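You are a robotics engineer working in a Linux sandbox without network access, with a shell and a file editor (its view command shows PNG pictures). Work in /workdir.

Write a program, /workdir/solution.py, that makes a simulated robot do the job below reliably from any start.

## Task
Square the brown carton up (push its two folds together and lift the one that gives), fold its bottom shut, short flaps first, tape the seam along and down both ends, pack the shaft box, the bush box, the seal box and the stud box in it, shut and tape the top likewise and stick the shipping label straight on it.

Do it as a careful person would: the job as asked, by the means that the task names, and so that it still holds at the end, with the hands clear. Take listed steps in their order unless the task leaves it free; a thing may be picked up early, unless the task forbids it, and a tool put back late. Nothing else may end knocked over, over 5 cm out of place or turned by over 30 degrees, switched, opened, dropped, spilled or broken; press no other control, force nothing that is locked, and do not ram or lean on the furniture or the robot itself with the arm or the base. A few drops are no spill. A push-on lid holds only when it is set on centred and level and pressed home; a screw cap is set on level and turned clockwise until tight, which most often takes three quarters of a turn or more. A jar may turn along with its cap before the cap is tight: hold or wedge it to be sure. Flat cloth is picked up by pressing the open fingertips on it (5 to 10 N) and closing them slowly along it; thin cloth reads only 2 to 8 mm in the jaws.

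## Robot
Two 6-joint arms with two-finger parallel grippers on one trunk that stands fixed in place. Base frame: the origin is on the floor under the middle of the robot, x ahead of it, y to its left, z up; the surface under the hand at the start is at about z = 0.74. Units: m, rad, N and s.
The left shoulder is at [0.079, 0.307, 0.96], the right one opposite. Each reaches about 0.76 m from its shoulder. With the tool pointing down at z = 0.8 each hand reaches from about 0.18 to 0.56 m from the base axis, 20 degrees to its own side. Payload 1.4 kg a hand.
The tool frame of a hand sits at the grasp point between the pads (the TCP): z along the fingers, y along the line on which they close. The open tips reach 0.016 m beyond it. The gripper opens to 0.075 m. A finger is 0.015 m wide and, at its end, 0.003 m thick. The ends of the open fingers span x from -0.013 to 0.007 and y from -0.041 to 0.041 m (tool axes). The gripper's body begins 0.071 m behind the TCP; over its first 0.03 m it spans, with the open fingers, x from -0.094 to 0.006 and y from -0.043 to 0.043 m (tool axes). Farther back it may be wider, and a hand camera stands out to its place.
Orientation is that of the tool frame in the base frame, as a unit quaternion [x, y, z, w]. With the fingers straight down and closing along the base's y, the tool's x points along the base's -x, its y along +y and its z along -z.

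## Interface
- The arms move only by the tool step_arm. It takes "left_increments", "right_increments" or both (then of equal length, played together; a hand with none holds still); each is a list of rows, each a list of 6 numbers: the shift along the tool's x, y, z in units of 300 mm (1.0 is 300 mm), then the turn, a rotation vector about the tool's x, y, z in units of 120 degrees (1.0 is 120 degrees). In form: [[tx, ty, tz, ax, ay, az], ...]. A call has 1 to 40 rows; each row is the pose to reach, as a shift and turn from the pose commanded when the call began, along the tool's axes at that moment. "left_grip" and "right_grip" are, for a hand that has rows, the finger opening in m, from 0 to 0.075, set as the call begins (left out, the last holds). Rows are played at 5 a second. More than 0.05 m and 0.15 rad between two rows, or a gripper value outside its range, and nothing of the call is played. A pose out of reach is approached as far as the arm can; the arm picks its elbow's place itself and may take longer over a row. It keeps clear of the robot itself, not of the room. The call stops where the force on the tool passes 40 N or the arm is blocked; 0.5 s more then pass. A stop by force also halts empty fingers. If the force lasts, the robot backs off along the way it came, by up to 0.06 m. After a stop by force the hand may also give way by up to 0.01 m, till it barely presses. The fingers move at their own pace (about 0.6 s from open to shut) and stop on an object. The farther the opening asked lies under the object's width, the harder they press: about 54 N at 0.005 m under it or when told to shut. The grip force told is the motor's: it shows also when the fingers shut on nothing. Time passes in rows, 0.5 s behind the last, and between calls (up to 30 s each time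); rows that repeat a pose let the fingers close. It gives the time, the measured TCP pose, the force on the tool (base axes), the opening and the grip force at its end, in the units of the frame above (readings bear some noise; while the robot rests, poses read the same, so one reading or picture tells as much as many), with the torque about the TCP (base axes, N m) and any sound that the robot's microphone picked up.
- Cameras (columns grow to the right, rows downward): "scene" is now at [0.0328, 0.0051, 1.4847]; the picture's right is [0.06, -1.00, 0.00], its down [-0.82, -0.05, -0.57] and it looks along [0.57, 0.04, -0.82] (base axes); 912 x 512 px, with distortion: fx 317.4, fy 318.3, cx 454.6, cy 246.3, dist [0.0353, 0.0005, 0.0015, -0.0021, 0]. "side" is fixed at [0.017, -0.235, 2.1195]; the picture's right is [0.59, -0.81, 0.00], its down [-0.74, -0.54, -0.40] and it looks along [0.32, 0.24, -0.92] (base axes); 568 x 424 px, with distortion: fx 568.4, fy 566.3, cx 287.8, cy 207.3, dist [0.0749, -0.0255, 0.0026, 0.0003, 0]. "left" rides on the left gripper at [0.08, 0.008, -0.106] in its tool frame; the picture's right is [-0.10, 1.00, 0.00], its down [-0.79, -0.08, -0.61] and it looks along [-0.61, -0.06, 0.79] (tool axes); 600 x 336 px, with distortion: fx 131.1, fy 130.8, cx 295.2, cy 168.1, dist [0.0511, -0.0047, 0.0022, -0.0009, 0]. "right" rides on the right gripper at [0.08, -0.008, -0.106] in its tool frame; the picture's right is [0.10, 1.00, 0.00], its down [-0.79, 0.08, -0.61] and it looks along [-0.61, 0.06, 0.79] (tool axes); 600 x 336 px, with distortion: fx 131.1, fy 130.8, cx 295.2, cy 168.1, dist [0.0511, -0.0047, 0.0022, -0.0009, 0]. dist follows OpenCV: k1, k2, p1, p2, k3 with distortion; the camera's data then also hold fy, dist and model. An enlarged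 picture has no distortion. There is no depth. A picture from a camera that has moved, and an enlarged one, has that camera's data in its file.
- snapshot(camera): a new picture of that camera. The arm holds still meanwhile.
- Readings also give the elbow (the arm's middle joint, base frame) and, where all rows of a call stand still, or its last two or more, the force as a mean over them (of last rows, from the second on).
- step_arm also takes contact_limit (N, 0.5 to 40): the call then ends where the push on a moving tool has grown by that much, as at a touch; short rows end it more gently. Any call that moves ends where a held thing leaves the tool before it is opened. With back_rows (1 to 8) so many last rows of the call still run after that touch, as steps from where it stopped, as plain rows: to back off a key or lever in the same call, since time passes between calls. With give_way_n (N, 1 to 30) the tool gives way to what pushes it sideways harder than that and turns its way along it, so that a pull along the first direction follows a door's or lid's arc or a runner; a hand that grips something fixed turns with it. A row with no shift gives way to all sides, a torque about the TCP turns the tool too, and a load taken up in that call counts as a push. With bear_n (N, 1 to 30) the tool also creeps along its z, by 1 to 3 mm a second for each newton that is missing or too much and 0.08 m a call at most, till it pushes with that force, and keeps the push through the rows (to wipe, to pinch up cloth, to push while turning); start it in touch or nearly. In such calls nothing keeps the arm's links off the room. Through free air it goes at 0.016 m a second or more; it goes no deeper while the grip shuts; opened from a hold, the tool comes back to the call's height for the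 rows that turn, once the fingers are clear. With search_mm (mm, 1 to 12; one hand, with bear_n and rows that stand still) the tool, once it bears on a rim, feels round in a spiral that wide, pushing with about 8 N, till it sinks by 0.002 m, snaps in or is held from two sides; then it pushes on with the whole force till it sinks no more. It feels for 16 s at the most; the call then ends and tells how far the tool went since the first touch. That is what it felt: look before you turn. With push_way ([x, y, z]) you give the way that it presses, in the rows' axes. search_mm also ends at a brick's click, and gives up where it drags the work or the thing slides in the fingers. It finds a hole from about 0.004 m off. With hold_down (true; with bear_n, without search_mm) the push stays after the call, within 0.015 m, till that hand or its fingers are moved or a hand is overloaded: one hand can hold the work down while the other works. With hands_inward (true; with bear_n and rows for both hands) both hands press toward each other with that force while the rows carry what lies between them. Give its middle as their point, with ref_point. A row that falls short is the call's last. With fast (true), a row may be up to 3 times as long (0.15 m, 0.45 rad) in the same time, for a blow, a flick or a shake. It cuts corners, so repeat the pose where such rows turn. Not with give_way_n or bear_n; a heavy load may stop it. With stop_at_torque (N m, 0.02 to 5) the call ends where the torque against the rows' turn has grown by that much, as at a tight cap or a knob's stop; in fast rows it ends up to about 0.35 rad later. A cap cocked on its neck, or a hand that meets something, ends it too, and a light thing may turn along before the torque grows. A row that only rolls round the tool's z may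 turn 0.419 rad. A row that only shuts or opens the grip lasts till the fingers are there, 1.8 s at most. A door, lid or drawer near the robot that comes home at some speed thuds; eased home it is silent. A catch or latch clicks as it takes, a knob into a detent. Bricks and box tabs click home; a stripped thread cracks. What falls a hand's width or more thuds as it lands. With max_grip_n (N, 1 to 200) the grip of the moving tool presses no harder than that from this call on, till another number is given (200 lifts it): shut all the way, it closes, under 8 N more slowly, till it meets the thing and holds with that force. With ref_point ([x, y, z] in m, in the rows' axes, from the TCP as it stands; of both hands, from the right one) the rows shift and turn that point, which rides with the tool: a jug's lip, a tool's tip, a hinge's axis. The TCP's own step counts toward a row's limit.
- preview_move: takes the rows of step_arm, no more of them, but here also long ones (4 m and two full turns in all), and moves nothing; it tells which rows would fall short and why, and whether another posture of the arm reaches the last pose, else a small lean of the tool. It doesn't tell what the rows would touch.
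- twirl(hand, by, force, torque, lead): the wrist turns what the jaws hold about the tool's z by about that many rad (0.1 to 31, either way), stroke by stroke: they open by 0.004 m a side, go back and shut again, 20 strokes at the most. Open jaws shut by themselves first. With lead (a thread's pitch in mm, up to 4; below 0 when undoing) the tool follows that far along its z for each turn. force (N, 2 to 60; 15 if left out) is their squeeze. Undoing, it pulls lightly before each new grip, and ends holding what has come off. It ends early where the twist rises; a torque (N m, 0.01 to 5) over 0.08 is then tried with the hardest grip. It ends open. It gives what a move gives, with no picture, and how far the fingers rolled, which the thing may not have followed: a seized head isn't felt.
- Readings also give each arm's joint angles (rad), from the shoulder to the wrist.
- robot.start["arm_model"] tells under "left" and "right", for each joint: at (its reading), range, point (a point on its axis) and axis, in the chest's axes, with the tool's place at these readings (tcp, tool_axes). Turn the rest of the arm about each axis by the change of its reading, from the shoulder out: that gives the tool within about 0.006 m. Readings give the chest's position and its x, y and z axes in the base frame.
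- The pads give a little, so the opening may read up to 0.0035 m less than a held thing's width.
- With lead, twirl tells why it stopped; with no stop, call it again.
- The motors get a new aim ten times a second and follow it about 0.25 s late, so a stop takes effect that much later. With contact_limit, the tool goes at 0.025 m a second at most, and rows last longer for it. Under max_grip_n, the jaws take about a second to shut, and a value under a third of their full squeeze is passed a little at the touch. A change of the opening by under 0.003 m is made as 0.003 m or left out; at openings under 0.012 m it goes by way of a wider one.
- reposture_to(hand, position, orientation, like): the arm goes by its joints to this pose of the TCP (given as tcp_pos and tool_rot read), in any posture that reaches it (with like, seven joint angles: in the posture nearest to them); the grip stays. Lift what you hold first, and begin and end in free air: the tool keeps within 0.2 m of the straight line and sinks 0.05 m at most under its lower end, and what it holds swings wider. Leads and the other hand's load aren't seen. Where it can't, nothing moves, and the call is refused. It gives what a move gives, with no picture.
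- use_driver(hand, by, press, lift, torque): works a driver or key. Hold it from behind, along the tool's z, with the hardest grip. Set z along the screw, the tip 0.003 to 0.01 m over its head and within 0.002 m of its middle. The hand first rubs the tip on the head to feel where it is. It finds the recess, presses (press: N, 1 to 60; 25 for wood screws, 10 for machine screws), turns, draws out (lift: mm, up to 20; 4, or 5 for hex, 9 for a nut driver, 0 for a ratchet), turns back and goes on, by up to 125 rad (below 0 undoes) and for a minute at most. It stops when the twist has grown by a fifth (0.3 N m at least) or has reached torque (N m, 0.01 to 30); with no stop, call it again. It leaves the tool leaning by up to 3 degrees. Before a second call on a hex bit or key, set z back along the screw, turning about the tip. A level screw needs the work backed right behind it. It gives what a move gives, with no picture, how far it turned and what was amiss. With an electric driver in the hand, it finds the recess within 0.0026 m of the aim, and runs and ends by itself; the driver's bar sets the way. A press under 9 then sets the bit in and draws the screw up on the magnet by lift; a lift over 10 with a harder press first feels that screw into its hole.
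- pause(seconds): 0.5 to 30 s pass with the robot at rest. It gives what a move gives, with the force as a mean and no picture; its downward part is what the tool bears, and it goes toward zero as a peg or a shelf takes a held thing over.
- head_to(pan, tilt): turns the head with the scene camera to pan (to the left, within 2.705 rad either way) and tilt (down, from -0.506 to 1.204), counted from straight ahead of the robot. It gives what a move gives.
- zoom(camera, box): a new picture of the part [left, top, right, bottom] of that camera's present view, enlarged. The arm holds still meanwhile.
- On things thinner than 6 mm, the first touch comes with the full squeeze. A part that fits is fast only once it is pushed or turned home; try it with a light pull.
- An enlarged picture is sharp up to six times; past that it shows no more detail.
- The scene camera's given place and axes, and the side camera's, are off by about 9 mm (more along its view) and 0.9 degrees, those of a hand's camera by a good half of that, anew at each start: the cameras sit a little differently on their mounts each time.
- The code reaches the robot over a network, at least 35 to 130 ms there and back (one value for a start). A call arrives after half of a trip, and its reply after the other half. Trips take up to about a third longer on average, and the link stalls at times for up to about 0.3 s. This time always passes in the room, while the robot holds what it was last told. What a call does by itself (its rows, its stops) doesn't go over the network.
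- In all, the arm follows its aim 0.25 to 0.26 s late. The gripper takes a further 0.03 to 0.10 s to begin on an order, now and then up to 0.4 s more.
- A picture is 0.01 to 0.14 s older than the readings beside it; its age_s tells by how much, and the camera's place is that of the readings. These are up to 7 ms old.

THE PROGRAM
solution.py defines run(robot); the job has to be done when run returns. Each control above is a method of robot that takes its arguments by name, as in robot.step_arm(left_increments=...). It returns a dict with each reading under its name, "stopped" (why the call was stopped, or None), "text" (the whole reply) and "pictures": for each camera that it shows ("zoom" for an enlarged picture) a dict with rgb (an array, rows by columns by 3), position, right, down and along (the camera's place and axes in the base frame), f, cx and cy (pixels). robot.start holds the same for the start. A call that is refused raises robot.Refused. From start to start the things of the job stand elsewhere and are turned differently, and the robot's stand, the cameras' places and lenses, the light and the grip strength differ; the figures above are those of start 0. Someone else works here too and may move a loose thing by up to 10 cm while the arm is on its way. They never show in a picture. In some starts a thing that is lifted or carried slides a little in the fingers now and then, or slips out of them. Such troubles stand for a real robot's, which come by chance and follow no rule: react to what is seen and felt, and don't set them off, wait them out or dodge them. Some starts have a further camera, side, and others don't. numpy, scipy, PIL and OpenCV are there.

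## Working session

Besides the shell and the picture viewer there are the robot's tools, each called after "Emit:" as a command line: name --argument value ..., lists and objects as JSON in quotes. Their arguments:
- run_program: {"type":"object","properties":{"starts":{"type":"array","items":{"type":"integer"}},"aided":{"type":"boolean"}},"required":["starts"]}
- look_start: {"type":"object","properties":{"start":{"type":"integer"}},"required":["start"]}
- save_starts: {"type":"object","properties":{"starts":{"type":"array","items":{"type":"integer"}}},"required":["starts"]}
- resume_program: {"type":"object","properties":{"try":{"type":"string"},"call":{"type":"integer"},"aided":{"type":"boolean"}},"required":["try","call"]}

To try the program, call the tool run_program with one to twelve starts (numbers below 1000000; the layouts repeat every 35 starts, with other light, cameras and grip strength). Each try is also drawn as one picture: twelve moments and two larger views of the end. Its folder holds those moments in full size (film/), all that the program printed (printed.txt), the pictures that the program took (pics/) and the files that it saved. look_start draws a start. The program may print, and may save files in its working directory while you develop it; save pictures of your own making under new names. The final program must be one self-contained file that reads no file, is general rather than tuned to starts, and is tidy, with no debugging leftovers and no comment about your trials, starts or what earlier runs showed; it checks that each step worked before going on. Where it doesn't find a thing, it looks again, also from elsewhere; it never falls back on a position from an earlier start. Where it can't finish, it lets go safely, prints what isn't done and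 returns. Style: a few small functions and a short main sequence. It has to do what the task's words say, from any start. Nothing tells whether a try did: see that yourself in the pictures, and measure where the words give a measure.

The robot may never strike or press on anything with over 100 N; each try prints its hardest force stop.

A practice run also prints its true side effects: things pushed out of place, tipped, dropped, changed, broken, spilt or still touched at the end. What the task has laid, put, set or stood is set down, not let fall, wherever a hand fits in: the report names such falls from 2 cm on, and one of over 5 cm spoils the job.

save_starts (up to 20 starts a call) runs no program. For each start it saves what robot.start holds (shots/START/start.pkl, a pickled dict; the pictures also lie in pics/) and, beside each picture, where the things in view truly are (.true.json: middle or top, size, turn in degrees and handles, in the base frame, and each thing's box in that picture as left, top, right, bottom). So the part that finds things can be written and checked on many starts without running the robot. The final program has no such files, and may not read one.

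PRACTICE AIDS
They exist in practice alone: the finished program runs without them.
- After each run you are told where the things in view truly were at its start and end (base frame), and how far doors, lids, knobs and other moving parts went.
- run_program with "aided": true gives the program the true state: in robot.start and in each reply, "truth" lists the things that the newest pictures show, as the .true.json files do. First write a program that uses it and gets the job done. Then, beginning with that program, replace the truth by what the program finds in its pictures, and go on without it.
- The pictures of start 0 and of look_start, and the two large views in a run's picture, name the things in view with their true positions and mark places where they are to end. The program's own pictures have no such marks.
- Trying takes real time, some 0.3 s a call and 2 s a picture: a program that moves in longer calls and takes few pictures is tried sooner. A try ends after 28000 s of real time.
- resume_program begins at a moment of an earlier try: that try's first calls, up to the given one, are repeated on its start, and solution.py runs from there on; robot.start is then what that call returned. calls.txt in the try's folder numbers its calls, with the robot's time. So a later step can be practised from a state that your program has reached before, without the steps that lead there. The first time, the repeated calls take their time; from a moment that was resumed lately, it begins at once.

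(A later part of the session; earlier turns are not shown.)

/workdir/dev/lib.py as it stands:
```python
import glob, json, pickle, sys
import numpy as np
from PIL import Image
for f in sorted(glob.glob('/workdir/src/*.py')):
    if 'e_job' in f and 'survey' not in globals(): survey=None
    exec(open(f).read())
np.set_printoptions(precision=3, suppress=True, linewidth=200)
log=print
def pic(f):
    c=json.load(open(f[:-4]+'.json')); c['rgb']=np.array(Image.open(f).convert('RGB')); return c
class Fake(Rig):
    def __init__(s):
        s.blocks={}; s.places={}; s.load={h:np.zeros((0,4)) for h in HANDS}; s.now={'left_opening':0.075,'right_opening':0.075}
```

```bash
cd /workdir; sed -n 1,310p src/d_see.py
```

```text
# ---------------------------------------------------------------- seeing

# Colours by brightness (against the wood), red over green and green over blue (against grey), all as logarithms.
COLOURS = {
    'grey': lambda bright, red, yellow: np.hypot(red - 0.03, yellow - 0.03) < 0.19,
    'white': lambda bright, red, yellow: (np.hypot(red - 0.03, yellow - 0.03) < 0.19) & (bright > 0.15),
    'black': lambda bright, red, yellow: (bright < -0.75) & (yellow < 0.45) & (red < 0.35),
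    'brown': lambda bright, red, yellow: (abs(red - 0.26) < 0.15) & (abs(yellow - 0.43) < 0.22),
    'orange': lambda bright, red, yellow: (red > 0.32) & (yellow > 1.5 * red + 0.03),
    'red': lambda bright, red, yellow: red > yellow + 0.25,
    'blue': lambda bright, red, yellow: yellow < -0.2,
    'green': lambda bright, red, yellow: (red < -0.15) & (yellow > 0.24),
    'yellow': lambda bright, red, yellow: (red < 0.32) & (yellow > 0.75)}
PLATE = np.array([0.156, 0.409, 0.89])   # the front left corner of the plate that carries the arms


class View:
    """A picture with its camera; grey is how a grey thing looks in it."""

    def __init__(self, picture, error=np.eye(4), grey=(0, 0, 0)):
        self.eye = pose(picture['position'], np.column_stack([picture[k] for k in ('right', 'down', 'along')])) @ error
        self.focus = np.array([picture['f'], picture.get('fy', picture['f'])])
        self.middle = np.array([picture['cx'], picture['cy']])
        self.lens = np.array(picture.get('dist', np.zeros(5)), float)
        light = np.log(cv2.GaussianBlur(np.float32(picture['rgb']), (0, 0), 1.1) + 2)
        self.tones = np.dstack([light.mean(2), -np.diff(light)]) - np.float32(grey)
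        self.size = np.array(light.shape[1::-1])
        brown = self.shows('brown')
        self.tones[..., 0] -= np.percentile(self.tones[brown, 0], 65) if brown.sum() > 500 else np.median(self.tones[..., 0])
        self.hidden = np.zeros_like(brown)

    def shows(self, colour):
        return COLOURS[colour](*np.moveaxis(self.tones, -1, 0))

    def pinkness(self):
        """Above zero on card, below it on wood."""
        return 1.5 * self.tones[..., 1] - self.tones[..., 2] + 0.08

    def pixels(self, points):
        d = (np.asarray(points, float) - self.eye[:3, 3]) @ self.eye[:3, :3]
        x, y = (np.clip(d[..., k] / np.maximum(d[..., 2], 0.02), -3, 3) for k in (0, 1))
        k1, k2, p1, p2, k3 = self.lens
        r = x * x + y * y
        s = 1 + r * (k1 + r * (k2 + r * k3))
        bent = np.stack([x * s + 2 * p1 * x * y + p2 * (r + 2 * x * x), y * s + p1 * (r + 2 * y * y) + 2 * p2 * x * y], -1)
        return self.middle + self.focus * bent

    def sample(self, image, pixels):
        uv = np.float32(pixels).reshape(-1, pixels.shape[-2], 2)
        values = cv2.remap(np.float32(image), uv, None, cv2.INTER_LINEAR, borderMode=cv2.BORDER_REPLICATE)
        return values.reshape(pixels.shape[:-1] + image.shape[2:])

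    def contains(self, pixels):
        return ((pixels > 0) & (pixels < self.size - 1)).all(-1)

    def plan(self, mask, z, step=0.004):
        """A mask of the picture laid on a level plane, and where each of its cells lies."""
        points = np.stack(np.meshgrid(np.arange(0.1, 1.05, step), np.arange(-0.85, 0.85, step), z, indexing='ij'), -1)[:, :, 0]
        pixels = self.pixels(points)
        return (self.sample(mask, pixels) > 0.5) & self.contains(pixels), points

    def cover(self, faces, shrink=1):
        """The pixels that these four-sided faces fill, in a picture that many times smaller."""
        mask = np.zeros(-(-self.size[::-1] // shrink), np.uint8)
        for corners in np.int32(np.round(16 * self.pixels(faces) / shrink)):
            cv2.fillConvexPoly(mask, corners, 1, shift=4)
        return mask.view(bool)

    def shade(self, balls):
        """The pixels that these balls fill."""
        mask = np.zeros(self.size[::-1], np.uint8)
        depths = (balls[:, :3] - self.eye[:3, 3]) @ self.eye[:3, 2]
        for centre, radius in zip(self.pixels(balls[:, :3]), self.focus[0] * (balls[:, 3] + 0.018) / np.maximum(depths, 0.05)):
            cv2.circle(mask, tuple(map(int, centre)), int(radius), 1, -1)
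        return mask.view(bool)


def look(rig, point=None, radius=None):
    """A new head picture, enlarged round the point if one is given."""
    if point is None:
        rig.wide = rig.call('snapshot', camera='scene')['pictures']['scene']
        return head_view(rig, rig.wide)
    wide = View(rig.wide, rig.mount)
    half = min(wide.size[1] / 2, wide.focus[1] * radius / np.linalg.norm(point - wide.eye[:3, 3])) * wide.size / wide.size[1]
    middle = np.clip(wide.pixels(point), half, wide.size - half)
    box = [int(round(v)) for v in (*(middle - half), *(middle + half))]
    return head_view(rig, rig.call('zoom', camera='scene', box=box)['pictures']['zoom'])


def head_view(rig, picture):
    """A picture of the head camera, with what the robot and its loads hide in it."""
    view = View(picture, rig.mount, rig.grey)
    view.hidden = view.cover(face(PLATE * [1, -1, 1] + 0.004 * X, -0.15 * X, 2 * PLATE[1] * Y)[None])
    for hand in HANDS:
        balls = arm_balls(hand, joints(hand, rig.at(hand)), rig.riding(hand))[0]
        dull = view.shows('grey') | view.shows('black')
        view.hidden |= dull & (view.shade(np.vstack([balls[:10], np.r_[shoulder(hand), 0.07]])) | view.shade(balls[10:]) & ~view.shows('white'))
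        if len(rig.load[hand]):
            view.hidden |= view.shade(balls[-len(rig.load[hand]):]) & ~view.shows('brown')
    view.hidden = ndimage.binary_dilation(view.hidden, iterations=2)
    return view


def hand_view(rig, hand):
    """A new picture of a hand's camera, whose colour cast is told by the wood and the card in it."""
    picture = rig.call('snapshot', camera=hand)['pictures'][hand]
    view = View(picture)
    view = View(picture, grey=(np.median(view.tones[view.shows('brown')], 0) - [0, 0.27, 0.48]) * [0, 1, 1] if view.shows('brown').any() else 0 * Z)
    view.hidden = (view.shows('grey') | view.shows('black')) & ~view.shows('white')
    return view


def patches(mask, least=1):
    """The connected parts of a mask, the largest first."""
    labels, _ = ndimage.label(mask)
    sizes = np.bincount(labels.ravel())
    return [labels == i for i in np.argsort(-sizes) if i and sizes[i] >= least]


# ---------------------------------------------------------------- fitting shapes to pictures

def face(corner, a, b):
    return np.add(corner, [0 * a, a, a + b, b])


def cuboid(low, high):
    a, b, c = np.diag(np.subtract(high, low))
    return np.array([face(low + c, a, b), face(low, a, c), face(low, b, c), face(low + b, a, c), face(low + a, b, c)])


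def disc(centre, radius):
    rim = np.array([centre + radius * turn(Z, a) @ X for a in range(0, 361, 30)])
    return np.array([[centre, *rim[k:k + 3]] for k in range(0, 12, 2)])


def placed(shape, values):
    """The faces of a shape; the values are its x, y and yaw, and then those that bend it."""
    return put(flat(*values[:3]), shape(*values[3:]))


def climb(score, values, steps, rounds=4):
    """The values with the highest score near these, and that score."""
    values = np.array(values, float)
    top = score(values)
    moves = [sign * move for move in np.diag(steps) if move.any() for sign in (1, -1)]
    for scale in 0.5 ** np.arange(rounds):
        for _ in range(10):
            before = top
            for move in moves:
                trial = score(values + scale * move)
                if trial > top:
                    top, values = trial, values + scale * move
            if top == before:
                break
    return top, values


def fit_outline(view, signs, shape, starts, steps):
    """Lays a shape over the pixels that speak for it (signs above 0) and off those that speak against it."""
    small = cv2.blur(signs, (2, 2))[::2, ::2]

    def score(values):
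        return small[view.cover(placed(shape, values), 2)].sum()

    starts = sorted(starts, key=score, reverse=True)[:6]
    rough = max((climb(score, values, steps, 3) for values in starts), key=lambda pair: pair[0])[1]
    return climb(score, rough, np.divide(steps, 4), 3)[1]


def agreement(view, signs, faces):
    """How well the picture bears out these faces (1 at best), and the share of them that it shows."""
    inside = view.cover(faces)
    rim = ndimage.binary_dilation(inside, iterations=12) & ~ndimage.binary_dilation(inside, iterations=3)
    known = abs(signs[inside]).sum() + 1
    spilt = np.maximum(signs[rim], 0).sum() / (abs(signs[rim]).sum() + 1)
    shown = view.contains(view.pixels(faces)).mean() * (1 - view.hidden[inside].sum() / (inside.sum() + 1))
    return signs[inside].sum() / known - spilt, shown


def edge_pieces(faces, count=6):
    """The sides of the faces, each cut into pieces, as pairs of points."""
    shares = (np.arange(count)[:, None] + [0.1, 0.9]) / count
    return (faces[:, :, None, None] + shares[..., None] * (np.roll(faces, -1, 1) - faces)[:, :, None, None]).reshape(-1, 2, 3)


def in_sight(view, pieces, faces):
    """Which pieces of edge neither the faces nor the arms hide."""
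    eye, points = view.eye[:3, 3], pieces.reshape(-1, 3)
    frames = np.stack([faces[:, 1] - faces[:, 0], faces[:, 3] - faces[:, 0]], -1)
    inverses = np.linalg.inv(np.concatenate([frames, unit_rows(np.cross(frames[..., 0], frames[..., 1]))[..., None]], -1))
    start = np.einsum('fij,fj->fi', inverses, eye - faces[:, 0])[:, None]
    way = np.einsum('fij,nj->fni', inverses, points - eye)
    share = -start[..., 2] / (way[..., 2] + 1e-12)
    met = (start + share[..., None] * way)[..., :2]
    behind = ((share < 0.997) & (abs(met - 0.5) < 0.5).all(-1)).any(0).reshape(-1, 2).any(1)
    pixels = view.pixels(pieces)
    covered = view.sample(cv2.dilate(np.uint8(view.hidden), np.ones((13, 13))), pixels).any(1)
    return ~behind & ~covered & view.contains(pixels).all(1)


def unit_rows(vectors):
    return vectors / (np.linalg.norm(vectors, axis=-1, keepdims=True) + 1e-12)


def contrasts(view, pixels, reach):
    """For pieces of edge: their normals, and how sharp an edge lies at each whole pixel within reach beside them."""
    normals = unit_rows((pixels[:, 1] - pixels[:, 0]) @ [[0, 1], [-1, 0]])
    along = np.linspace(pixels[:, 0], pixels[:, 1], 12, axis=1)
    across = np.arange(-reach - 1, reach + 2)[:, None, None] * normals[:, None, None]
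    profiles = view.sample(view.tones, along[:, None] + across).mean(2) * [1, 2, 2]
    return normals, np.linalg.norm(profiles[:, 2:] - profiles[:, :-2], axis=-1)


def edge_marks(view, faces, weights=1):
    """The weighted lengths of the pieces of edge that should show of these faces, and how sharp each of them is."""
    pieces = edge_pieces(faces)
    weights = in_sight(view, pieces, faces) * weights
    pixels = view.pixels(pieces[weights > 0])
    sharp = contrasts(view, pixels, 2)[1].max(1) if len(pixels) else np.zeros(0)
    return weights[weights > 0] * np.linalg.norm(pixels[:, 1] - pixels[:, 0], axis=1), sharp


def sharpness(view, faces, weights=1):
    lengths, sharp = edge_marks(view, faces, weights)
    return lengths @ (sharp / (sharp + 0.2) - 0.3)


def fit_edges(view, shape, values, spread, reach=22):
    """Moves a shape, by about this spread, so that most of its edges come to lie on sharp ones in the picture."""
    faces = placed(shape, values)
    seen = in_sight(view, edge_pieces(faces), faces)
    if seen.sum() < 6:
        return values
    pixels = view.pixels(edge_pieces(faces)[seen])
    normals, sharp = contrasts(view, pixels, reach)
    marks = sharp / (sharp + 0.12) * np.linalg.norm(pixels[:, 1] - pixels[:, 0], axis=1)[:, None] / 40
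    slopes = np.array([((view.pixels(edge_pieces(placed(shape, values + move))[seen]) - pixels).mean(1) * normals).sum(1) for move in np.diag(spread)])
    chance, kept = np.random.default_rng(0), np.zeros((1, len(values)))
    for width in np.geomspace(1.2, 0.04, 12):
        guesses = chance.choice(kept, 600) + chance.normal(0, width, (600, len(values))) * (chance.random((600, len(values))) < 0.6)
        offsets = np.clip(np.int32(guesses @ slopes + reach + 0.5), 0, 2 * reach)
        scores = ndimage.gaussian_filter1d(marks, 0.8 + 1.5 * width, axis=1)[np.arange(len(marks)), offsets].sum(1)
        kept = guesses[np.argsort(0.25 * (guesses ** 2).sum(1) - scores)[:20]]
    return values + kept.mean(0) * spread


Sighting = namedtuple('Sighting', 'quality place bends')
FAIR = 0.52   # the least quality at which a fit is believed


class Looks:
    """What a thing looks like: its shape, which may bend in these ways, and the signs that a picture gives of it."""

    def __init__(self, shape, signs, radius, bends=((),), steps=(), refine=None, good=0.72, period=180):
        self.shape, self.signs, self.radius, self.bends, self.refine = shape, signs, radius, bends, refine
        self.steps, self.good, self.period = np.r_[0.07 * radius, 0.07 * radius, 8, steps], good, period
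        self.middle = shape(*bends[0]).mean((0, 1))

    def match(self, view, place, share=0.75, yaws=(0,)):
        """The best fit near this place; it counts for nothing unless the picture shows that share of the thing."""
        view.eye[2, 3] += TABLE - place[2, 3]
        signs = np.float32(self.signs(view))
        turned = [place @ pose(self.middle, turn(Z, yaw)) @ pose(-self.middle) for yaw in yaws]
        values = fit_outline(view, signs, self.shape, [np.r_[T[:2, 3], yaw_of(T), bend] for T in turned for bend in self.bends], self.steps)
        if self.refine:
            values = self.refine(view, signs, self.shape, values)
        quality, shown = agreement(view, signs, placed(self.shape, values))
        if self.refine:
            lengths, sharp = edge_marks(view, placed(self.shape, values))
            quality = 0.3 * quality + 0.7 * lengths @ (sharp > 0.07) / (lengths.sum() + 1)
        log('   match', values, round(quality, 2), round(shown, 2), keep_match(self, view, values, quality, shown))
        return Sighting(quality * (shown > share), flat(*values[:3], place[2, 3]), values[3:])

    def check(self, rig, place, *options):
        return self.match(look(rig, put(place, self.middle), self.radius), place, *options)

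    def likely_places(self, view, z):
        """The places at this height that look most like the thing, the best first."""
        mask, points = view.plan(self.signs(view) > 0.5, z + self.middle[2])
        faces = self.shape(*self.bends[0]) - self.middle
        half, scores = int(np.linalg.norm(faces[..., :2], axis=-1).max() / 0.004) + 5, 0
        for yaw in range(0, self.period, 15):
            inside = np.zeros((2 * half + 1,) * 2, np.uint8)
            for corners in put(flat(0, 0, yaw), faces)[..., 1::-1]:
                cv2.fillConvexPoly(inside, np.int32(np.round(half + corners / 0.004)), 1)
            kernel = 2.0 * inside - cv2.dilate(inside, np.ones((7, 7)))
            scores = np.maximum(scores, cv2.filter2D(np.float32(mask), -1, kernel, borderType=cv2.BORDER_CONSTANT))
        least = max(6, 0.1 * scores.max())
        while scores.max() > least:
            point = points[np.unravel_index(scores.argmax(), scores.shape)]
            scores[np.linalg.norm(points - point, axis=-1) < 0.6 * self.radius] = 0
            yield point

    def sightings(self, rig, name, guess, z):
        """Looks where the thing should be, then again with the arms aside, then all over the table, then with the head turned."""
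        if guess is not None:
            yield self.check(rig, guess)
            for hand in sorted(HANDS, key=lambda hand: gap(rig.at(hand), guess)[0]):
                if rig.retire(hand):
                    yield self.check(rig, guess)
        others = [b for other in ('gun', 'leaflet') if other != name for b in rig.blocks.get(other, ())]
        about = pose(R=np.eye(3) if guess is None else guess[:3, :3]) @ pose(-self.middle)
        for pan in (0, 0.3, -0.3):
            view = turn_head(rig, pan)
            for height in sorted({z, z if guess is None else guess[2, 3]}, reverse=True):
                points = [p for p in self.likely_places(view, height) if clearance(np.r_[p, 0][None, None], others)[0] > 0.01]
                for point in points[:3]:
                    yield self.check(rig, moved(about, point), 0.5, range(10 - self.period // 2, self.period // 2, 20))
```

```bash
cd /workdir; sed -n 310,600p src/d_see.py; cat dev/dry.py
```

```text
                    yield self.check(rig, moved(about, point), 0.5, range(10 - self.period // 2, self.period // 2, 20))

    def search(self, rig, name, guess=None, z=TABLE):
        """The thing's place and how it is bent; the more looks it takes, the less good the best of them need be."""
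        found = Sighting(0, None, ())
        for count, sighting in enumerate(self.sightings(rig, name, guess, z)):
            found = max(found, sighting, key=lambda fit: fit.quality)
            if found.quality > max(FAIR, self.good - 0.05 * count):
                break
        if rig.pan:
            turn_head(rig, 0)
        if found.quality < FAIR:
            raise Trouble(f'the {name} is not to be seen as it should be')
        return found.place, found.bends


def turn_head(rig, pan, tilt=1.05):
    rig.pan = pan
    rig.call('head_to', pan=pan, tilt=tilt)
    return look(rig)


# ---------------------------------------------------------------- finding the things

def signs_of(colour, against):
    """Pixels of the colour, and what they enclose, speak for a thing."""
    def signs(view):
        own = ndimage.binary_fill_holes(ndimage.binary_closing(view.shows(colour), iterations=2))
        return np.where(own, 1.0, -1.0 * np.any([view.shows(other) for other in against], 0)) * ~view.hidden

    return signs


def card_signs(view):
    return np.where(view.shows('brown'), np.clip(view.pinkness() / 0.025, -1, 1), -1.0 * view.shows('grey')) * ~view.hidden * (view.tones[..., 0] > -1.6)


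def gun_shape():
    """Its red hub and handle."""
    return np.vstack([disc(np.array([0.037, 0.009, 0.053]), 0.038), cuboid(np.array([-0.15, -0.028, 0.016]), [-0.021, -0.007, 0.041])])


def label_shape():
    return face([-0.057, -0.038, 0], 0.114 * X, 0.076 * Y)[None]


def tube_shape(near):
    """The carton on its long wall; its near end reaches so far."""
    def faces(shear):
        corner, depth, length = np.array([-near, -LENGTH, 0.003]), (near + DEPTH + FLAP) * X, 2 * LENGTH * Y
        side = 2 * WIDTH * turn(X, -shear) @ -Y + 0.004 * Z
        return np.array([face(corner, depth, length), face(corner + side, depth, length), face(corner, depth, side), face(corner + length, depth, side)])

    return faces


def skewed(degrees):
    return np.eye(3) + np.radians(degrees) * np.outer(X, Y)


def upright_shape(end):
    """The standing carton: its four flaps, then its four walls."""
    def faces(skew, *angles):
        flaps, walls = [], []
        for way, angle in zip((Y, -Y, X, -X), angles):
            along, inward = np.cross(Z, way), np.sin(np.radians(angle)) * -way + np.cos(np.radians(angle)) * Z
            half, foot = along * [WIDTH, LENGTH, 0], way * [WIDTH, LENGTH, 0]
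            hinge = foot + (CREASE[end] - 0.0035 * abs(way[1])) * Z + 0.002 * np.cross(along, inward)
            flaps.append(face(hinge - half + 0.002 * along, 2 * half - 0.004 * along, FLAP * inward))
            walls.append(face(foot + 0.0015 * (way - along) - half, 2 * half + 0.003 * along, CREASE[end] * Z))
        return np.array(flaps + walls) @ skewed(skew)

    return faces


def shut_shape(end):
    return lambda skew: cuboid(np.array([-WIDTH - 0.0015, -LENGTH - 0.0015, 0]), [WIDTH + 0.0015, LENGTH + 0.0015, CREASE[end] + 0.002]) @ skewed(skew)


def refine_walls(view, signs, shape, values, bends=(3,)):
    """Fits the edges from several beginnings, since shadows and the leaflet can lead the outline astray."""
    spread, given = np.r_[0.007, 0.007, 2.5, bends], values[3:]
    for _ in range(2):
        starts = [np.r_[values[:3] + move, given] for move in np.vstack([np.zeros(3), np.diag([0.016, 0.016, 7]), -np.diag([0.016, 0.016, 7])])]
        values = max((fit_edges(view, shape, start, spread) for start in starts), key=lambda fit: sharpness(view, placed(shape, fit)))
    return values


def refine_tube(view, signs, shape, values):
    """Tries other shears that leave the upper wall in place, since the outline tells little of the shear."""
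    def sheared(shear):
        shift = 2 * WIDTH * (np.cos(np.radians(shear)) - np.cos(np.radians(values[3]))) * turn(Z, values[2]) @ Y
        return fit_edges(view, shape, np.r_[values[:3] + shift, shear], spread)

    spread = np.array([0.006, 0.006, 2, 3.5])
    fits = map(sheared, {max(2, round(values[3]) + more) for more in range(-21, 29, 7)})
    return fit_edges(view, shape, max(fits, key=lambda fit: sharpness(view, placed(shape, fit)) - 100 * (fit[3] < -2)), spread)


def refine_upright(view, signs, shape, values):
    """Finds each flap's angle by where its edges show, the free one above all, and fits all edges."""
    def score(k, angle):
        faces = placed(shape, np.r_[values[:4 + k], angle, values[5 + k:]])
        weights = np.kron(np.eye(8)[k], np.repeat([0, 0.3, 1, 0.3], 6))
        return sharpness(view, faces, weights) + 0.12 * small[view.cover(faces, 2)].sum() - 0.05 * abs(angle - values[4 + k])

    small = cv2.blur(signs, (2, 2))[::2, ::2]
    values = refine_walls(view, signs, shape, values, (3, 0.1, 0.1, 4, 4))
    for _ in range(2):
        for k in (3, 2, 0, 1):
            values[4 + k] = max(np.arange(-12, 93 if k > 1 else 120, 3), key=lambda angle: score(k, angle))
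        values = fit_edges(view, shape, values, np.array([0.005, 0.005, 2, 3, 4, 4, 4, 4]))
    return values


BOX_COLOURS = dict(zip(BOXES, ('blue', 'green', 'yellow', 'red')))
LOOKS = {name: Looks(lambda name=name: cuboid(*np.array(SHAPES[name][0])), signs_of(colour, ('brown', 'orange', *BOX_COLOURS.values())), 0.13)
         for name, colour in BOX_COLOURS.items()}
LOOKS.update({
    'gun': Looks(gun_shape, signs_of('red', ('brown', 'orange', 'grey')), 0.18, period=360),
    'label': Looks(label_shape, signs_of('white', ('brown', 'orange', 'black')), 0.125),
    'tube': Looks(tube_shape(DEPTH + FLAP), card_signs, 0.27, [(2,), (25,), (55,), (90,)], [6], refine_tube, 0.66),
    'tipped': Looks(tube_shape(DEPTH + 0.004), card_signs, 0.25, [(90,)], [0], refine_walls)})
for end in CREASE:
    LOOKS[end] = Looks(upright_shape(end), card_signs, 0.25, [(0, 0, 0, 0, 0), (0, 95, 95, 0, 0), (0, 90, 90, 0, 40), (0, 90, 90, 53, 53)], [0] * 5, refine_upright, 0.62)
    LOOKS[end + ' shut'] = Looks(shut_shape(end), card_signs, 0.25, [(0,)], [0], refine_walls)


def plate_edges(view):
    """Pieces of the plate's edge that the retired arms leave in sight, and how sharp an edge, and the first one outward, is beside them."""
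    front, side, z = PLATE
    corners = np.array([[-0.07, -side, z], [front, -side, z], [front, side, z], [-0.07, side, z]])
    pieces = edge_pieces(corners[None], 24)[:72]
    pieces = pieces[view.contains(view.pixels(pieces) + [0, 6]).all(1) & (abs(pieces[:, :, 0] - 0.06) > 0.066).all(1)]
    normals, sharp = contrasts(view, view.pixels(pieces), 32)
    sharp = np.minimum(sharp, 0.25)
    return pieces.mean(1), normals, sharp, sharp - np.pad(np.maximum.accumulate(sharp, 1), ((0, 0), (4, 0)))[:, :-4]


def calibrate(rig, views):
    """Finds how the head camera sits on its mount, from the edges of the robot's own plate."""
    def mount(u):
        return pose(u[:3] * [0.006, 0.006, 0.011], Rotation.from_rotvec(0.009 * u[3:]).as_matrix())

    def offsets(u):
        return np.concatenate([((view.pixels(put(view.eye @ np.linalg.inv(mount(u)) @ np.linalg.inv(view.eye), points)) - view.pixels(points)) * normals).sum(1)
                               for view, (points, normals, _, _) in zip(views, edges)])

    edges = [plate_edges(view) for view in views]
    sharp, first = (np.vstack([edge[k] for edge in edges]) for k in (2, 3))
    slopes, places, u = np.array([offsets(step) for step in np.eye(6)]), np.arange(-32, 33), np.zeros(6)
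    for blur in (3, 2, 1.3, 1):
        guesses = u + np.random.default_rng(0).normal(0, 0.15 * blur ** 2, (8000, 6))
        marks = ndimage.gaussian_filter1d(np.clip(first, 0, 0.08), blur, axis=1)
        u = guesses[(marks[np.arange(len(marks)), np.clip(np.int32(np.round(guesses @ slopes)) + 32, 0, 64)].sum(1) - 0.01 * (guesses ** 2).sum(1)).argmax()]
    for reach in (3, 2):
        window = sharp * (abs(places - offsets(u)[:, None]) <= reach)
        peak = window ** 2 * (window > 0.6 * window.max(1, keepdims=True))
        found, weights = peak @ places / (peak.sum(1) + 1e-9), np.clip(window.max(1) / 0.05 - 0.3, 0, 1)
        u = least_squares(lambda v: np.r_[2 * np.arctan(1.5 * weights * (offsets(v) - found)), v], u).x
    log('mount', u, np.sort(abs(offsets(u) - found))[::8], keep_plate(edges, found, weights))
    rig.mount = mount(u)


def balance(rig):
    """Finds the head camera's colour cast from the grey plate and the flat carton, which is the pinkest of what is brown."""
    view = View(rig.wide)
    rig.grey = np.median(view.tones[view.cover(face([0.05, -0.15, PLATE[2]], 0.07 * X, 0.3 * Y)[None])], 0) * [0, 1, 1]
    view = View(rig.wide, grey=rig.grey)
    rig.grey[2] -= np.percentile(cv2.blur(view.pinkness(), (5, 5))[cv2.erode(np.uint8(view.shows('brown')), np.ones((7, 7))) > 0], 92) - 0.028


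def find_table(rig, view):
    """The table's edges and the leaflet that stands on it."""
    wood, points = view.plan(view.shows('brown'), TABLE)
    top = points[patches(ndimage.binary_opening(wood, iterations=2))[0]]
    edge = np.percentile(top[:, 0], 0.3) + 0.012
    right, left = np.percentile(top[top[:, 0] < edge + 0.4, 1], [0.2, 99.8])
    rig.table = block(pose(), [edge, right, -2], [edge + 0.7, left, 0])
    rig.blocks['table'] = [block(pose(), [edge - 0.02, right, 0.6], [1.2, left, TABLE])]
    pale = view.plan(view.shows('white') & ~view.hidden, TABLE)[0] & (points[..., 0] > edge + 0.35)
    for sheet in patches(ndimage.binary_closing(pale, iterations=2), 1000)[:1]:
        foot = np.percentile(points[sheet, 0], 1)
        low, high = np.percentile(points[sheet & (points[..., 0] < foot + 0.06), 1], [1, 99])
        rig.blocks['leaflet'] = [block(pose([foot - 0.005, 0, TABLE], turn(Y, 12)), [0, low - 0.01, 0], [0.12, high + 0.01, 0.29])]
        log('leaflet', round(foot, 3), round(low, 3), round(high, 3))
    log('table', round(edge, 3), round(right, 3), round(left, 3))


def find(rig, name):
    """Where the gun or a box lies."""
    return note(rig, name, LOOKS[name].search(rig, name, rig.places.get(name))[0])


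def has_moved(rig, hand, name):
    """Whether the camera of the hand that is about to take a thing misses it at a place where it had not missed it before."""
    place, before = rig.places[name], rig.missed.get(name)
    found = LOOKS[name].match(hand_view(rig, hand), place, 0.1)
    if found.quality > 0.4 and gap(found.place, place)[0] < 0.028 or before is not None and gap(before, place)[0] < 0.012:
        return False
    rig.missed[name] = place
    return True


def find_label(rig):
    """Where the label lies on its feeder; its free end is the one toward the robot."""
    F = rig.places['label'] = LOOKS['label'].search(rig, 'label', rig.places.get('label'), TABLE + 0.075)[0]
    note(rig, 'feeder', moved(F, 0.026 * F[:3, 0] - 0.075 * Z))
    return F


def find_tube(rig):
    """Where the carton lies on its long wall, and how far it is opened."""
    C, (shear,) = LOOKS['tube'].search(rig, 'carton', rig.places.get('carton'))
    return note_tube(rig, C, shear)


def find_carton(rig, shape):
    """Where the squared carton is, which must be in this shape; how its flaps stand is kept too."""
    C, bends = LOOKS[re.sub(' (open|ajar)', '', shape)].search(rig, 'carton', rig.places['carton'])
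    rig.flaps = dict(zip(('left', 'right', 'far', 'near'), bends[1:]))
    return note(rig, 'carton', C, shape)


def find_held_carton(rig, end):
    """Where the carton is while the left hand holds it shut; if too little of it shows, where it was last seen."""
    found = LOOKS[end + ' shut'].check(rig, rig.places['carton'], 0.3)
    return note(rig, 'carton', found.place if found.quality > 0.65 else rig.places['carton'], end + ' shut')


def find_roller(rig, guess):
    """Two ways across the line of sight to the middle of the gun's roller, and a point on that line; None if its black end is hidden."""
    R, view = (rig.at('right') @ np.linalg.inv(TAPING_GRASP))[:3, :3], look(rig, guess, 0.11)
    end = view.cover(put(pose(guess, R), np.vstack([disc(up * Z, 0.012) for up in (0.0245, 0.027)])))
    ring = ndimage.binary_dilation(end, iterations=9) & ~ndimage.binary_dilation(end, iterations=3)
    box = ndimage.find_objects(np.uint8(ring))[0]

    def share(mask, where):
        return cv2.matchTemplate(np.float32(mask), np.float32(where[box] / where.sum()), cv2.TM_CCORR)

    black = view.shows('black')
    scores = (share(black, end) - share(black, ring)) * (share(view.shows('brown') | view.shows('orange'), ring) > 0.3)
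    shifts = np.stack(np.meshgrid(np.arange(scores.shape[1]) - box[1].start, np.arange(scores.shape[0]) - box[0].start), -1)
    shifts = shifts / view.focus * ((guess - view.eye[:3, 3]) @ view.eye[:3, 2])
    scores = cv2.GaussianBlur(scores, (0, 0), 1.5) * (np.linalg.norm(shifts, axis=-1) < 0.032)
    point = guess + view.eye[:3, :2] @ shifts[np.unravel_index(scores.argmax(), scores.shape)]
    log('   roller', scores.max().round(2), ((point - guess) * 1000).round())
    return (axes(point - view.eye[:3, 3], Z).T[:2], point) if scores.max() > 0.62 else None


def taped_share(rig, C, end):
    """The share of the seam that is seen to be under tape."""
    view = look(rig, put(C, CREASE[end] * Z), 0.17)
    pixels = view.pixels(put(C, [[[x, y, CREASE[end] + 0.003] for x in (-0.004, 0.004)] for y in np.linspace(-0.11, 0.11, 40)]))
    return (view.sample(view.shows('orange'), pixels) > 0.5).all(1).sum() / ((view.sample(view.hidden, pixels) < 0.5).all(1).sum() + 0.1)


def is_packed(rig, C, name):
    """Whether the left hand's camera, or else the head's, sees the box inside the carton."""
    def sees(view):
        inner = view.cover(put(C, face([-0.075, -0.11, BOXES[name][2]], 0.15 * X, 0.22 * Y))[None])
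        inner &= view.cover(put(C, face([-WIDTH, -LENGTH, CREASE['top'] + FLAP], 2 * WIDTH * X, 2 * LENGTH * Y))[None])
        return (inner & view.shows(BOX_COLOURS[name])).sum() > 25

    return sees(hand_view(rig, 'left')) or sees(look(rig, put(C, 0.05 * Z), 0.2))


def find_laid_label(rig, P):
    """Where the label lies on the carton, about at the place P."""
    found = LOOKS['label'].check(rig, P, 0.4)
    if found.quality < 0.4:
        raise Trouble('the label is not on the carton')
    return found.place


def survey(rig):
    """Takes the arms aside and finds everything."""
    rig.blocks['table'] = [block(pose(), [0.15, -1, 0.6], [1.2, 1, TABLE + 0.08])]
    rig.retire()
    turn_head(rig, 0, 1.2)
    steep = rig.wide
    turn_head(rig, 0)
    balance(rig)
    calibrate(rig, [head_view(rig, steep), head_view(rig, rig.wide)])
    find_table(rig, head_view(rig, rig.wide))
    find_tube(rig)
    find_label(rig)
    for name in ('gun', *BOXES):
        find(rig, name)
    rig.places['gun home'] = rig.places['gun']
"""dry.py [noise] layouts... : runs the job on an ideal robot and reports reach and clearance."""
import sys, time, traceback, inspect
exec(open('/workdir/dev/lib.py').read())
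exec('def true_tube' + open('/workdir/dev/aid.py').read().split('def true_tube')[1].split('def need')[0])
def true_pose(x): return flat(*x['centre'][:2], x['yaw'], x['foot_top_z'][0])
def show(T): return f'({T[0,3]:.2f},{T[1,3]:.2f},{yaw_of(T):.0f})'
LAY = pickle.load(open('/workdir/dev/layouts.pk', 'rb'))
class Robot:
    def __init__(s, start):
        s.start = start; s.T = {h: pose(start[h + '_tcp_pos'], Rotation.from_quat(start[h + '_tool_rot']).as_matrix()) for h in HANDS}
        s.open = {h: 0.075 for h in HANDS}; s.t = 0; s.width = 0; s.worst = {}; s.cpu = time.process_time()
    def reply(s):
        r = {'stopped': None, 'time': s.t}
        for h in HANDS: r.update({h + '_tcp_pos': s.T[h][:3, 3], h + '_tool_rot': Rotation.from_matrix(s.T[h][:3, :3]).as_quat(), h + '_opening': s.open[h]})
        return r
    def flag(s, what, v):
        who = [f.function for f in inspect.stack(0)[2:9] if f.function not in ('call', 'play', 'move', 'step_arm', 'track', 'shift', '<lambda>', 'grip', 'wrapped')][:2]
        k = (what, '<'.join(who)); s.worst[k] = min(v, s.worst.get(k, 9))
    def step_arm(s, **a):
        rows = {}
        for h in HANDS:
            if h + '_grip' in a: s.open[h] = max(a[h + '_grip'], s.width if a[h + '_grip'] == 0 else 0)
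            if h + '_increments' not in a: continue
            inc = np.array(a[h + '_increments']); P = [s.T[h] @ pose(r[:3] * 0.3, Rotation.from_rotvec(r[3:] * np.radians(120)).as_matrix()) for r in inc]
            if any(d > 0.05 or g > 0.15 for d, g in map(gap, [s.T[h]] + P, P)): s.flag('STEP', -1)
            rows[h] = P; s.T[h] = P[-1]; n = len(P)
        balls = {}
        for h in HANDS:
            q = np.array([joints(h, T) for T in rows.get(h, [s.T[h]])]); balls[h] = arm_balls(h, q, s.rig.riding(h, s.open[h]))
            if h not in rows: continue
            m = np.minimum(q - LOW, HIGH - q).min(0)
            if m.min() < -0.03: s.flag(f'{h[0]} joint{m.argmin() + 1}', m.min())
            for name, bl in [('body', BODY)] + list(s.rig.blocks.items()):
                if name in ('carton', 'table') or name == s.target: continue
                c = clearance(balls[h], bl).min()
                if c < (-0.006 if name == 'body' else -0.002): s.flag(f'{h[0]} {name}', c)
        c = min(clearance(balls['left'][min(i, len(balls['left']) - 1)][None], [], balls['right'][min(i, len(balls['right']) - 1)])[0] for i in range(0, n, 2))
        if c < 0.005: s.flag('arms', c)
        s.t += n / 5 + 0.6; return s.reply()
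    def pause(s, seconds): s.t += seconds; return s.reply()
    def head_to(s, **a): s.t += 1; return s.reply()
def jitter(T, d, a): return pose(T[:3, 3] + NOISE * np.r_[RNG.uniform(-d, d, 2), 0], turn(Z, NOISE * RNG.uniform(-a, a)) @ T[:3, :3])
def find(rig, name): return note(rig, name, rig.places[name])
def has_moved(rig, name): return False
def find_carton(rig, shape): return note(rig, 'carton', rig.places['carton'], shape)
def find_tube(rig): return note_tube(rig, rig.places['carton'], rig.shear)
def true_shear(rig): return rig.shear
def find_roller(rig, guess): return None
def find_packed(*a): pass
def find_flaps(rig, C, end): return dict(rig.__dict__.setdefault('bent', {}).get(end, dict(left=0, right=0, far=0, near=0)))
def _bent(rig, on, spans, *a):
    who = inspect.stack(0)[2]; end = who.frame.f_locals['end']; a = find_flaps(rig, None, end)
    a.update(dict(far=50, near=50) if 'long' in who.function else dict(near=40) if on.__name__ == 'trap' else dict(left=90, right=90)); rig.bent[end] = a
def turn_report(*a): pass
def tape_shot(*a): pass
def flaps(*a): pass
def truth(*a): pass
Rig.anchor = lambda s, h: s.adrift.discard(h)
Rig.allows = lambda *a: True
def span(rig): rig.sp = getattr(rig, 'sp', 0.1) - 0.002; return rig.sp
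def roller_report(*a): return ''
def find_label(rig): return rig.places['label']
def find_held_label(rig, P): return P
def wrap_fn(name, before=None, after=None):
    f = globals()[name]
    def wrapped(rig, *a, **k):
        if before: before(rig, *a)
        r = f(rig, *a, **k)
        if after: after(rig, *a)
        return r
    globals()[name] = wrapped
def _p(rig, hand, name, grasp, width, *a): rig.robot.width = width; rig.robot.target = name; rig.robot.count[name] = rig.robot.count.get(name, 0) + 1
wrap_fn('pick', _p, lambda rig, *a: setattr(rig.robot, 'width', 0))
wrap_fn('tape_left_end', lambda rig, *a: setattr(Rig, 'heard', property(lambda s: 'snap', lambda s, v: None)))
def _d(rig, start, goal, *a):
    rig.robot.count['drag'] = rig.robot.count.get('drag', 0) + 1; rig.places['carton'] = jitter(goal, 0.015, 3)
wrap_fn('drag', None, _d)
wrap_fn('turn_over', None, lambda rig, *a: rig.places.update(carton=jitter(rig.places['carton'], 0.008, 3)))
wrap_fn('bend', None, _bent)
Stroke.touch = lambda s, *a: s.roll(*a)
wrap_fn('crack_open', None, lambda rig, *a: setattr(rig, 'shear', 45))
wrap_fn('lift_fold', None, lambda rig, C, angles: setattr(rig, 'shear', min(90, angles[-1])))
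wrap_fn('fold_short_flaps', None, lambda rig, *a: rig.places.update(carton=jitter(rig.places['carton'], 0.015, 3)))
if 'slide_box' in globals():
    def _s(rig, name, place, *a): os.environ.get('V') and print(' slide', name, show(rig.places[name]), show(place)); rig.robot.count['slide'] = rig.robot.count.get('slide', 0) + 1; note(rig, name, jitter(place, 0.01, 8))
    wrap_fn('slide_box', lambda rig, name, *a: setattr(rig.robot, 'target', name), _s)
wrap_fn('swing_poses_', None) if 0 else 0
wrap_fn('swing_to', lambda rig, *a: rig.robot.count.update(swing=rig.robot.count.get('swing', 0) + 1))
wrap_fn('take_label', lambda rig, *a: setattr(rig.robot, 'target', 'feeder'))
def setup(s):
    start = pickle.load(open(f'/workdir/shots/{s}/start.pkl', 'rb')); robot = Robot(start); rig = robot.rig = Rig(robot); robot.target = None; robot.count = {}
    t = {k.replace('brown carton ', ''): v for k, v in LAY[s].items()}
    fs = glob.glob(f'/workdir/runs/064_start{s}/data.pk')
    if fs: T, d = pickle.load(open(fs[0], 'rb')); t.update({k.replace('brown carton ', ''): v for k, v in T.items()}); find_table(rig, View(d['wide']))
    else:
        near, right, left, foot, a, b = TABLES[s]
        rig.table = block(pose(), [near, right, -2], [near + 0.7, left, 0]); rig.blocks['table'] = [block(pose(), [near - 0.02, right, 0.6], [1.2, left, TABLE])]
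        rig.blocks['leaflet'] = [block(pose([foot - 0.005, 0, TABLE], turn(Y, 12)), [0, a - 0.01, 0], [0.12, b + 0.01, 0.29])]
    lb = t['shipping label']; rig.places['label'] = flat(*lb['centre'][:2], lb['yaw'] + 90, 0.815); note(rig, 'feeder', flat(*lb['centre'][:2], lb['yaw'] + 90) @ pose([0.026, 0, 0]))
    f = true_tube(t); note_tube(rig, flat(*f['c'][:2], np.degrees(np.arctan2(-f['l'][0], f['l'][1]))) @ pose([0, 0.087, 0]), 0)
    rig.places['gun home'] = note(rig, 'gun', true_pose(t['red tape gun']) if 'red tape gun' in t else flat(lb['centre'][0] + 0.05, lb['centre'][1] + 0.17, 0))
    for b in BOXES: note(rig, b, true_pose(t[b]))
    rig.retire(); rig.shear = 0
    return rig
TABLES = pickle.load(open('/workdir/dev/tables.pk', 'rb'))
import os
log = lambda *a: a[0] == 'no way' and print(*a)
if os.environ.get('NOLEAD'): STIFFNESS = STIFFNESS * 1000
if __name__ == '__main__':
    NOISE = float(sys.argv[1]); last = int(sys.argv[2])
    for s in map(int, sys.argv[3:]) if sys.argv[3:] else range(35):
        RNG = np.random.default_rng(s); t0 = time.process_time(); rig = setup(s); err = ''
        for i, (name, step) in list(enumerate(STEPS))[1:last + 1]:
            rig.robot.target = None
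            try: step(rig)
            except Trouble as e: err = f'FAIL {i} {e} @' + '<'.join(f.name for f in traceback.extract_tb(e.__traceback__)[::-1][:4] if f.name != 'wrapped'); break
        R = rig.robot
        print(s, f't {R.t:.0f} cpu {time.process_time() - t0:.0f}', {k[:4]: v for k, v in R.count.items()}, *(show(rig.places[k]) for k in ('squaring', 'station', 'bench', 'bottom taping') if k in rig.places), err,
              '; '.join(f'{k[0]} {v:.3f} {k[1]}' for k, v in R.worst.items()), flush=True)
```

```bash
cd /workdir; cat dev/ed.py; cat dev/st.sh dev/all.sh dev/lib.py; sed -n 1,40p src/a_kin.py; grep -n "^def \|^class " src/a_kin.py; cat dev/vl.py | head -60
```

```text
K, B, T, S, J = (f'/workdir/src/{n}.py' for n in ('a_kin', 'b_rig', 'c_things', 'd_see', 'e_job'))
def sub(f, a, b):
    s = open(f).read(); assert s.count(a) == 1, (a, s.count(a)); open(f, 'w').write(s.replace(a, b))
def cut(f, start, stop, new=''):
    s = open(f).read(); assert s.count(start) == 1, (start, s.count(start)); i = s.index(start); k = s.index(stop, i + len(start)) if stop else len(s)
    open(f, 'w').write(s[:i] + new + s[k:])
#!/bin/bash
for d in /workdir/runs/$1_start*; do echo "${d##*_}: $(grep '^==' $d/o.txt | tail -1 | cut -c4-80) | $(grep -E 'Trouble:|Error|Refused' $d/o.txt | tail -1 | cut -c1-100) | stops $(grep -c STOP $d/o.txt)"; done
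#!/bin/bash
# all.sh noise last
cd /workdir; export OMP_NUM_THREADS=1 OPENBLAS_NUM_THREADS=1
python3 dev/dry.py $1 $2 $(seq 0 2 34) > /tmp/d1.txt 2>&1 &
python3 dev/dry.py $1 $2 $(seq 1 2 33) > /tmp/d2.txt 2>&1; wait; cat /tmp/d1.txt /tmp/d2.txt | sort -n | sed "s/[{}']//g; s/<<lambda>//g; s/<<module>//g" | cut -c1-260
import glob, json, pickle, sys
import numpy as np
from PIL import Image
for f in sorted(glob.glob('/workdir/src/*.py')):
    if 'e_job' in f and 'survey' not in globals(): survey=None
    exec(open(f).read())
np.set_printoptions(precision=3, suppress=True, linewidth=200)
log=print
def pic(f):
    c=json.load(open(f[:-4]+'.json')); c['rgb']=np.array(Image.open(f).convert('RGB')); return c
class Fake(Rig):
    def __init__(s):
        s.blocks={}; s.places={}; s.load={h:np.zeros((0,4)) for h in HANDS}; s.now={'left_opening':0.075,'right_opening':0.075}
"""Squares a flat carton, tapes its bottom, packs four boxes, tapes its top and labels it."""
import re
from collections import namedtuple

import cv2
import numpy as np
from scipy import ndimage
from scipy.optimize import least_squares
from scipy.spatial.transform import Rotation

# ---------------------------------------------------------------- geometry

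X, Y, Z = np.eye(3)
TABLE = 0.74
HANDS = ('left', 'right')
SIGN = {'left': 1, 'right': -1}


class Trouble(Exception):
    """A step did not work."""


class Slipped(Trouble):
    """A thing has left the jaws."""

    def __init__(self, name):
        super().__init__(f'the {name} slipped from the fingers')
        self.name = name


def unit(v):
    return np.asarray(v, float) / np.linalg.norm(v)


def turn(axis, degrees):
    return Rotation.from_rotvec(np.radians(degrees) * unit(axis)).as_matrix()


def pose(p=(0, 0, 0), R=np.eye(3)):
    T = np.eye(4)
19:class Trouble(Exception):
23:class Slipped(Trouble):
31:def unit(v):
35:def turn(axis, degrees):
39:def pose(p=(0, 0, 0), R=np.eye(3)):
45:def flat(x, y, yaw, z=TABLE):
49:def yaw_of(T):
53:def wrap(degrees, period=360):
57:def put(T, points):
61:def moved(T, shift):
65:def backed(T, distance):
69:def axes(z, x):
75:def aim(azimuth, lean=0, side=0, roll=0):
80:def tip(p, R):
85:def tip_of(T):
89:def gap(A, B):
93:def near(A, B, distance, degrees):
97:def between(A, B, s):
110:def shoulder(hand):
114:def joints(hand, T):
129:def margin(hand, poses):
135:def chain(hand, q):
150:def tool(hand, q):
154:def within(hand, T):
165:def jacobian(hand, q, point):
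171:def lead_for(hand, T, force, point=None):
176:def force_of(hand, T, lead, point=None):
182:def leading(hand, T, lead):
188:def pushing(hand, T, force):
196:def rod(a, b, radius, count):
201:def hand_balls(opening):
212:def arm_balls(hand, q, riding):
225:def block(T, low, high):
230:def clearance(balls, blocks, others=None):
248:def route(start, goal, clear):
281:def shortened(path, free):
import sys; sys.path.insert(0,'/workdir/dev')
exec(open('/workdir/dev/lib.py').read())
exec('def true_tube' + open('/workdir/dev/aid.py').read().split('def true_tube')[1].split('def need')[0])
from cases import cases
import os, time
class Replay(Rig):
    """gives a stored picture for any look"""
    def __init__(s):
        s.blocks={}; s.places={}; s.holds={}; s.load={h:NOTHING for h in HANDS}; s.mount=np.eye(4); s.grey=np.zeros(3); s.now={}; s.pan=0; s.missed={}
    def use(s,c):
        s.c=c; s.hands=c[4]
        for h in HANDS: s.now[h+'_opening']=c[4][h][1]
        s.load['right']=balls_of('gun',np.linalg.inv(TAPING_GRASP)) if 0.018<c[4]['right'][1]<0.026 else NOTHING
    def at(s,h): return s.hands[h][0]
    def call(s,name,**k): return {'pictures':{'scene':s.c[2],'zoom':s.c[2]}}
    def retire(s,*a): raise Trouble('retire')
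def draw(view,rgb,faces,col=(255,0,0),seen=True):
    P=edge_pieces(faces); ok=in_sight(view,P,faces) if seen else np.ones(len(P),bool); im=np.ascontiguousarray(rgb).copy()
    for a,b in view.pixels(P[ok]): cv2.line(im,tuple(np.int32(a*16)),tuple(np.int32(b*16)),col,1,cv2.LINE_AA,4)
    return im
def sheet(ims,cols,scale,fn='/workdir/v/a.png'):
    ims=[cv2.resize(i,None,fx=scale,fy=scale,interpolation=cv2.INTER_AREA) for i in ims]; h=max(i.shape[0] for i in ims); w=max(i.shape[1] for i in ims)
    S=np.zeros((h*-(-len(ims)//cols),w*cols,3),np.uint8)
    for k,i in enumerate(ims): S[k//cols*h:k//cols*h+i.shape[0],k%cols*w:k%cols*w+i.shape[1]]=i
    Image.fromarray(S).save(fn)
def text(im,s): return cv2.putText(np.ascontiguousarray(im),s,(5,28),0,0.9,(255,255,0),2)
RUNS=[d.split('/')[3] for d in sorted(glob.glob('/workdir/runs/*/cases.pk')) if int(d.split('/')[3][:3])>=76]
def keep_match(*a): global LAST; LAST=a; return ''
log=lambda *a: None
def true_pose(x): return flat(*x['centre'][:2], x['yaw'])
def grey_of(pic):
    v=View(pic); L=np.log(cv2.GaussianBlur(np.float32(pic['rgb']),(0,0),1.1)+2); T=np.dstack([0*L[...,0],-np.diff(L)])
    return np.median(T[v.cover(face([0.05,-0.15,0.89],0.08*X,0.3*Y)[None])],0)
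def truth_of(c):
    """(looks name, true pose) of a case"""
    n,t=c[0],c[3]
    if n in BOXES: return n,true_pose(t[n])
    if n=='gun': return n,true_pose(t['red tape gun'])
    if n=='feeder': x=t['shipping label']; return 'label',flat(*x['centre'][:2],x['yaw']+90,0.815)
    if n in ('flat','lying','shear','tipped') or n.split()[0] in CREASE:
        f=true_tube(t); C=flat(*f['c'][:2],np.degrees(np.arctan2(-f['l'][0],f['l'][1])))
        if n.split()[0] in CREASE: return n if 'shut' in n else n.split()[0],C
        return 'tipped' if n=='tipped' else 'tube',C@pose([0,0.087*np.cos(np.radians(f['s'])),0])
    return None,None
def keep_plate(*a): global PL; PL=a
def ground_error(pic,A,B):
    """how far points seen through mount A land from where mount B has them"""
    a,b=View(pic,A),View(pic,B); P=np.array([[.45,0,.74],[.45,0,.93],[.6,.45,.77],[.3,.4,.77],[.45,-.3,.77],[.35,-.5,.81]])
    d=((P-b.eye[:3,3])@b.eye[:3,:3])@a.eye[:3,:3].T; Q=a.eye[:3,3]+d*((P[:,2]-a.eye[2,3])/d[:,2])[:,None]; return (Q-P)[:,:2]*1000
def calibrated(run):
    cs=cases(run); s=int(run[9:]); rig=Replay(); c=[c for c in cs if c[0]=='head 0 1.05'][0]; rig.wide=c[2]; balance(rig)
    rig.use(c)
    rig.views=[head_view(rig,[c for c in cs if c[0]=='head 0 1.2'][0][2]),head_view(rig,c[2])]; calibrate(rig,rig.views); return rig,cs
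class Robot0:
    def __init__(s,st): s.start=st
```

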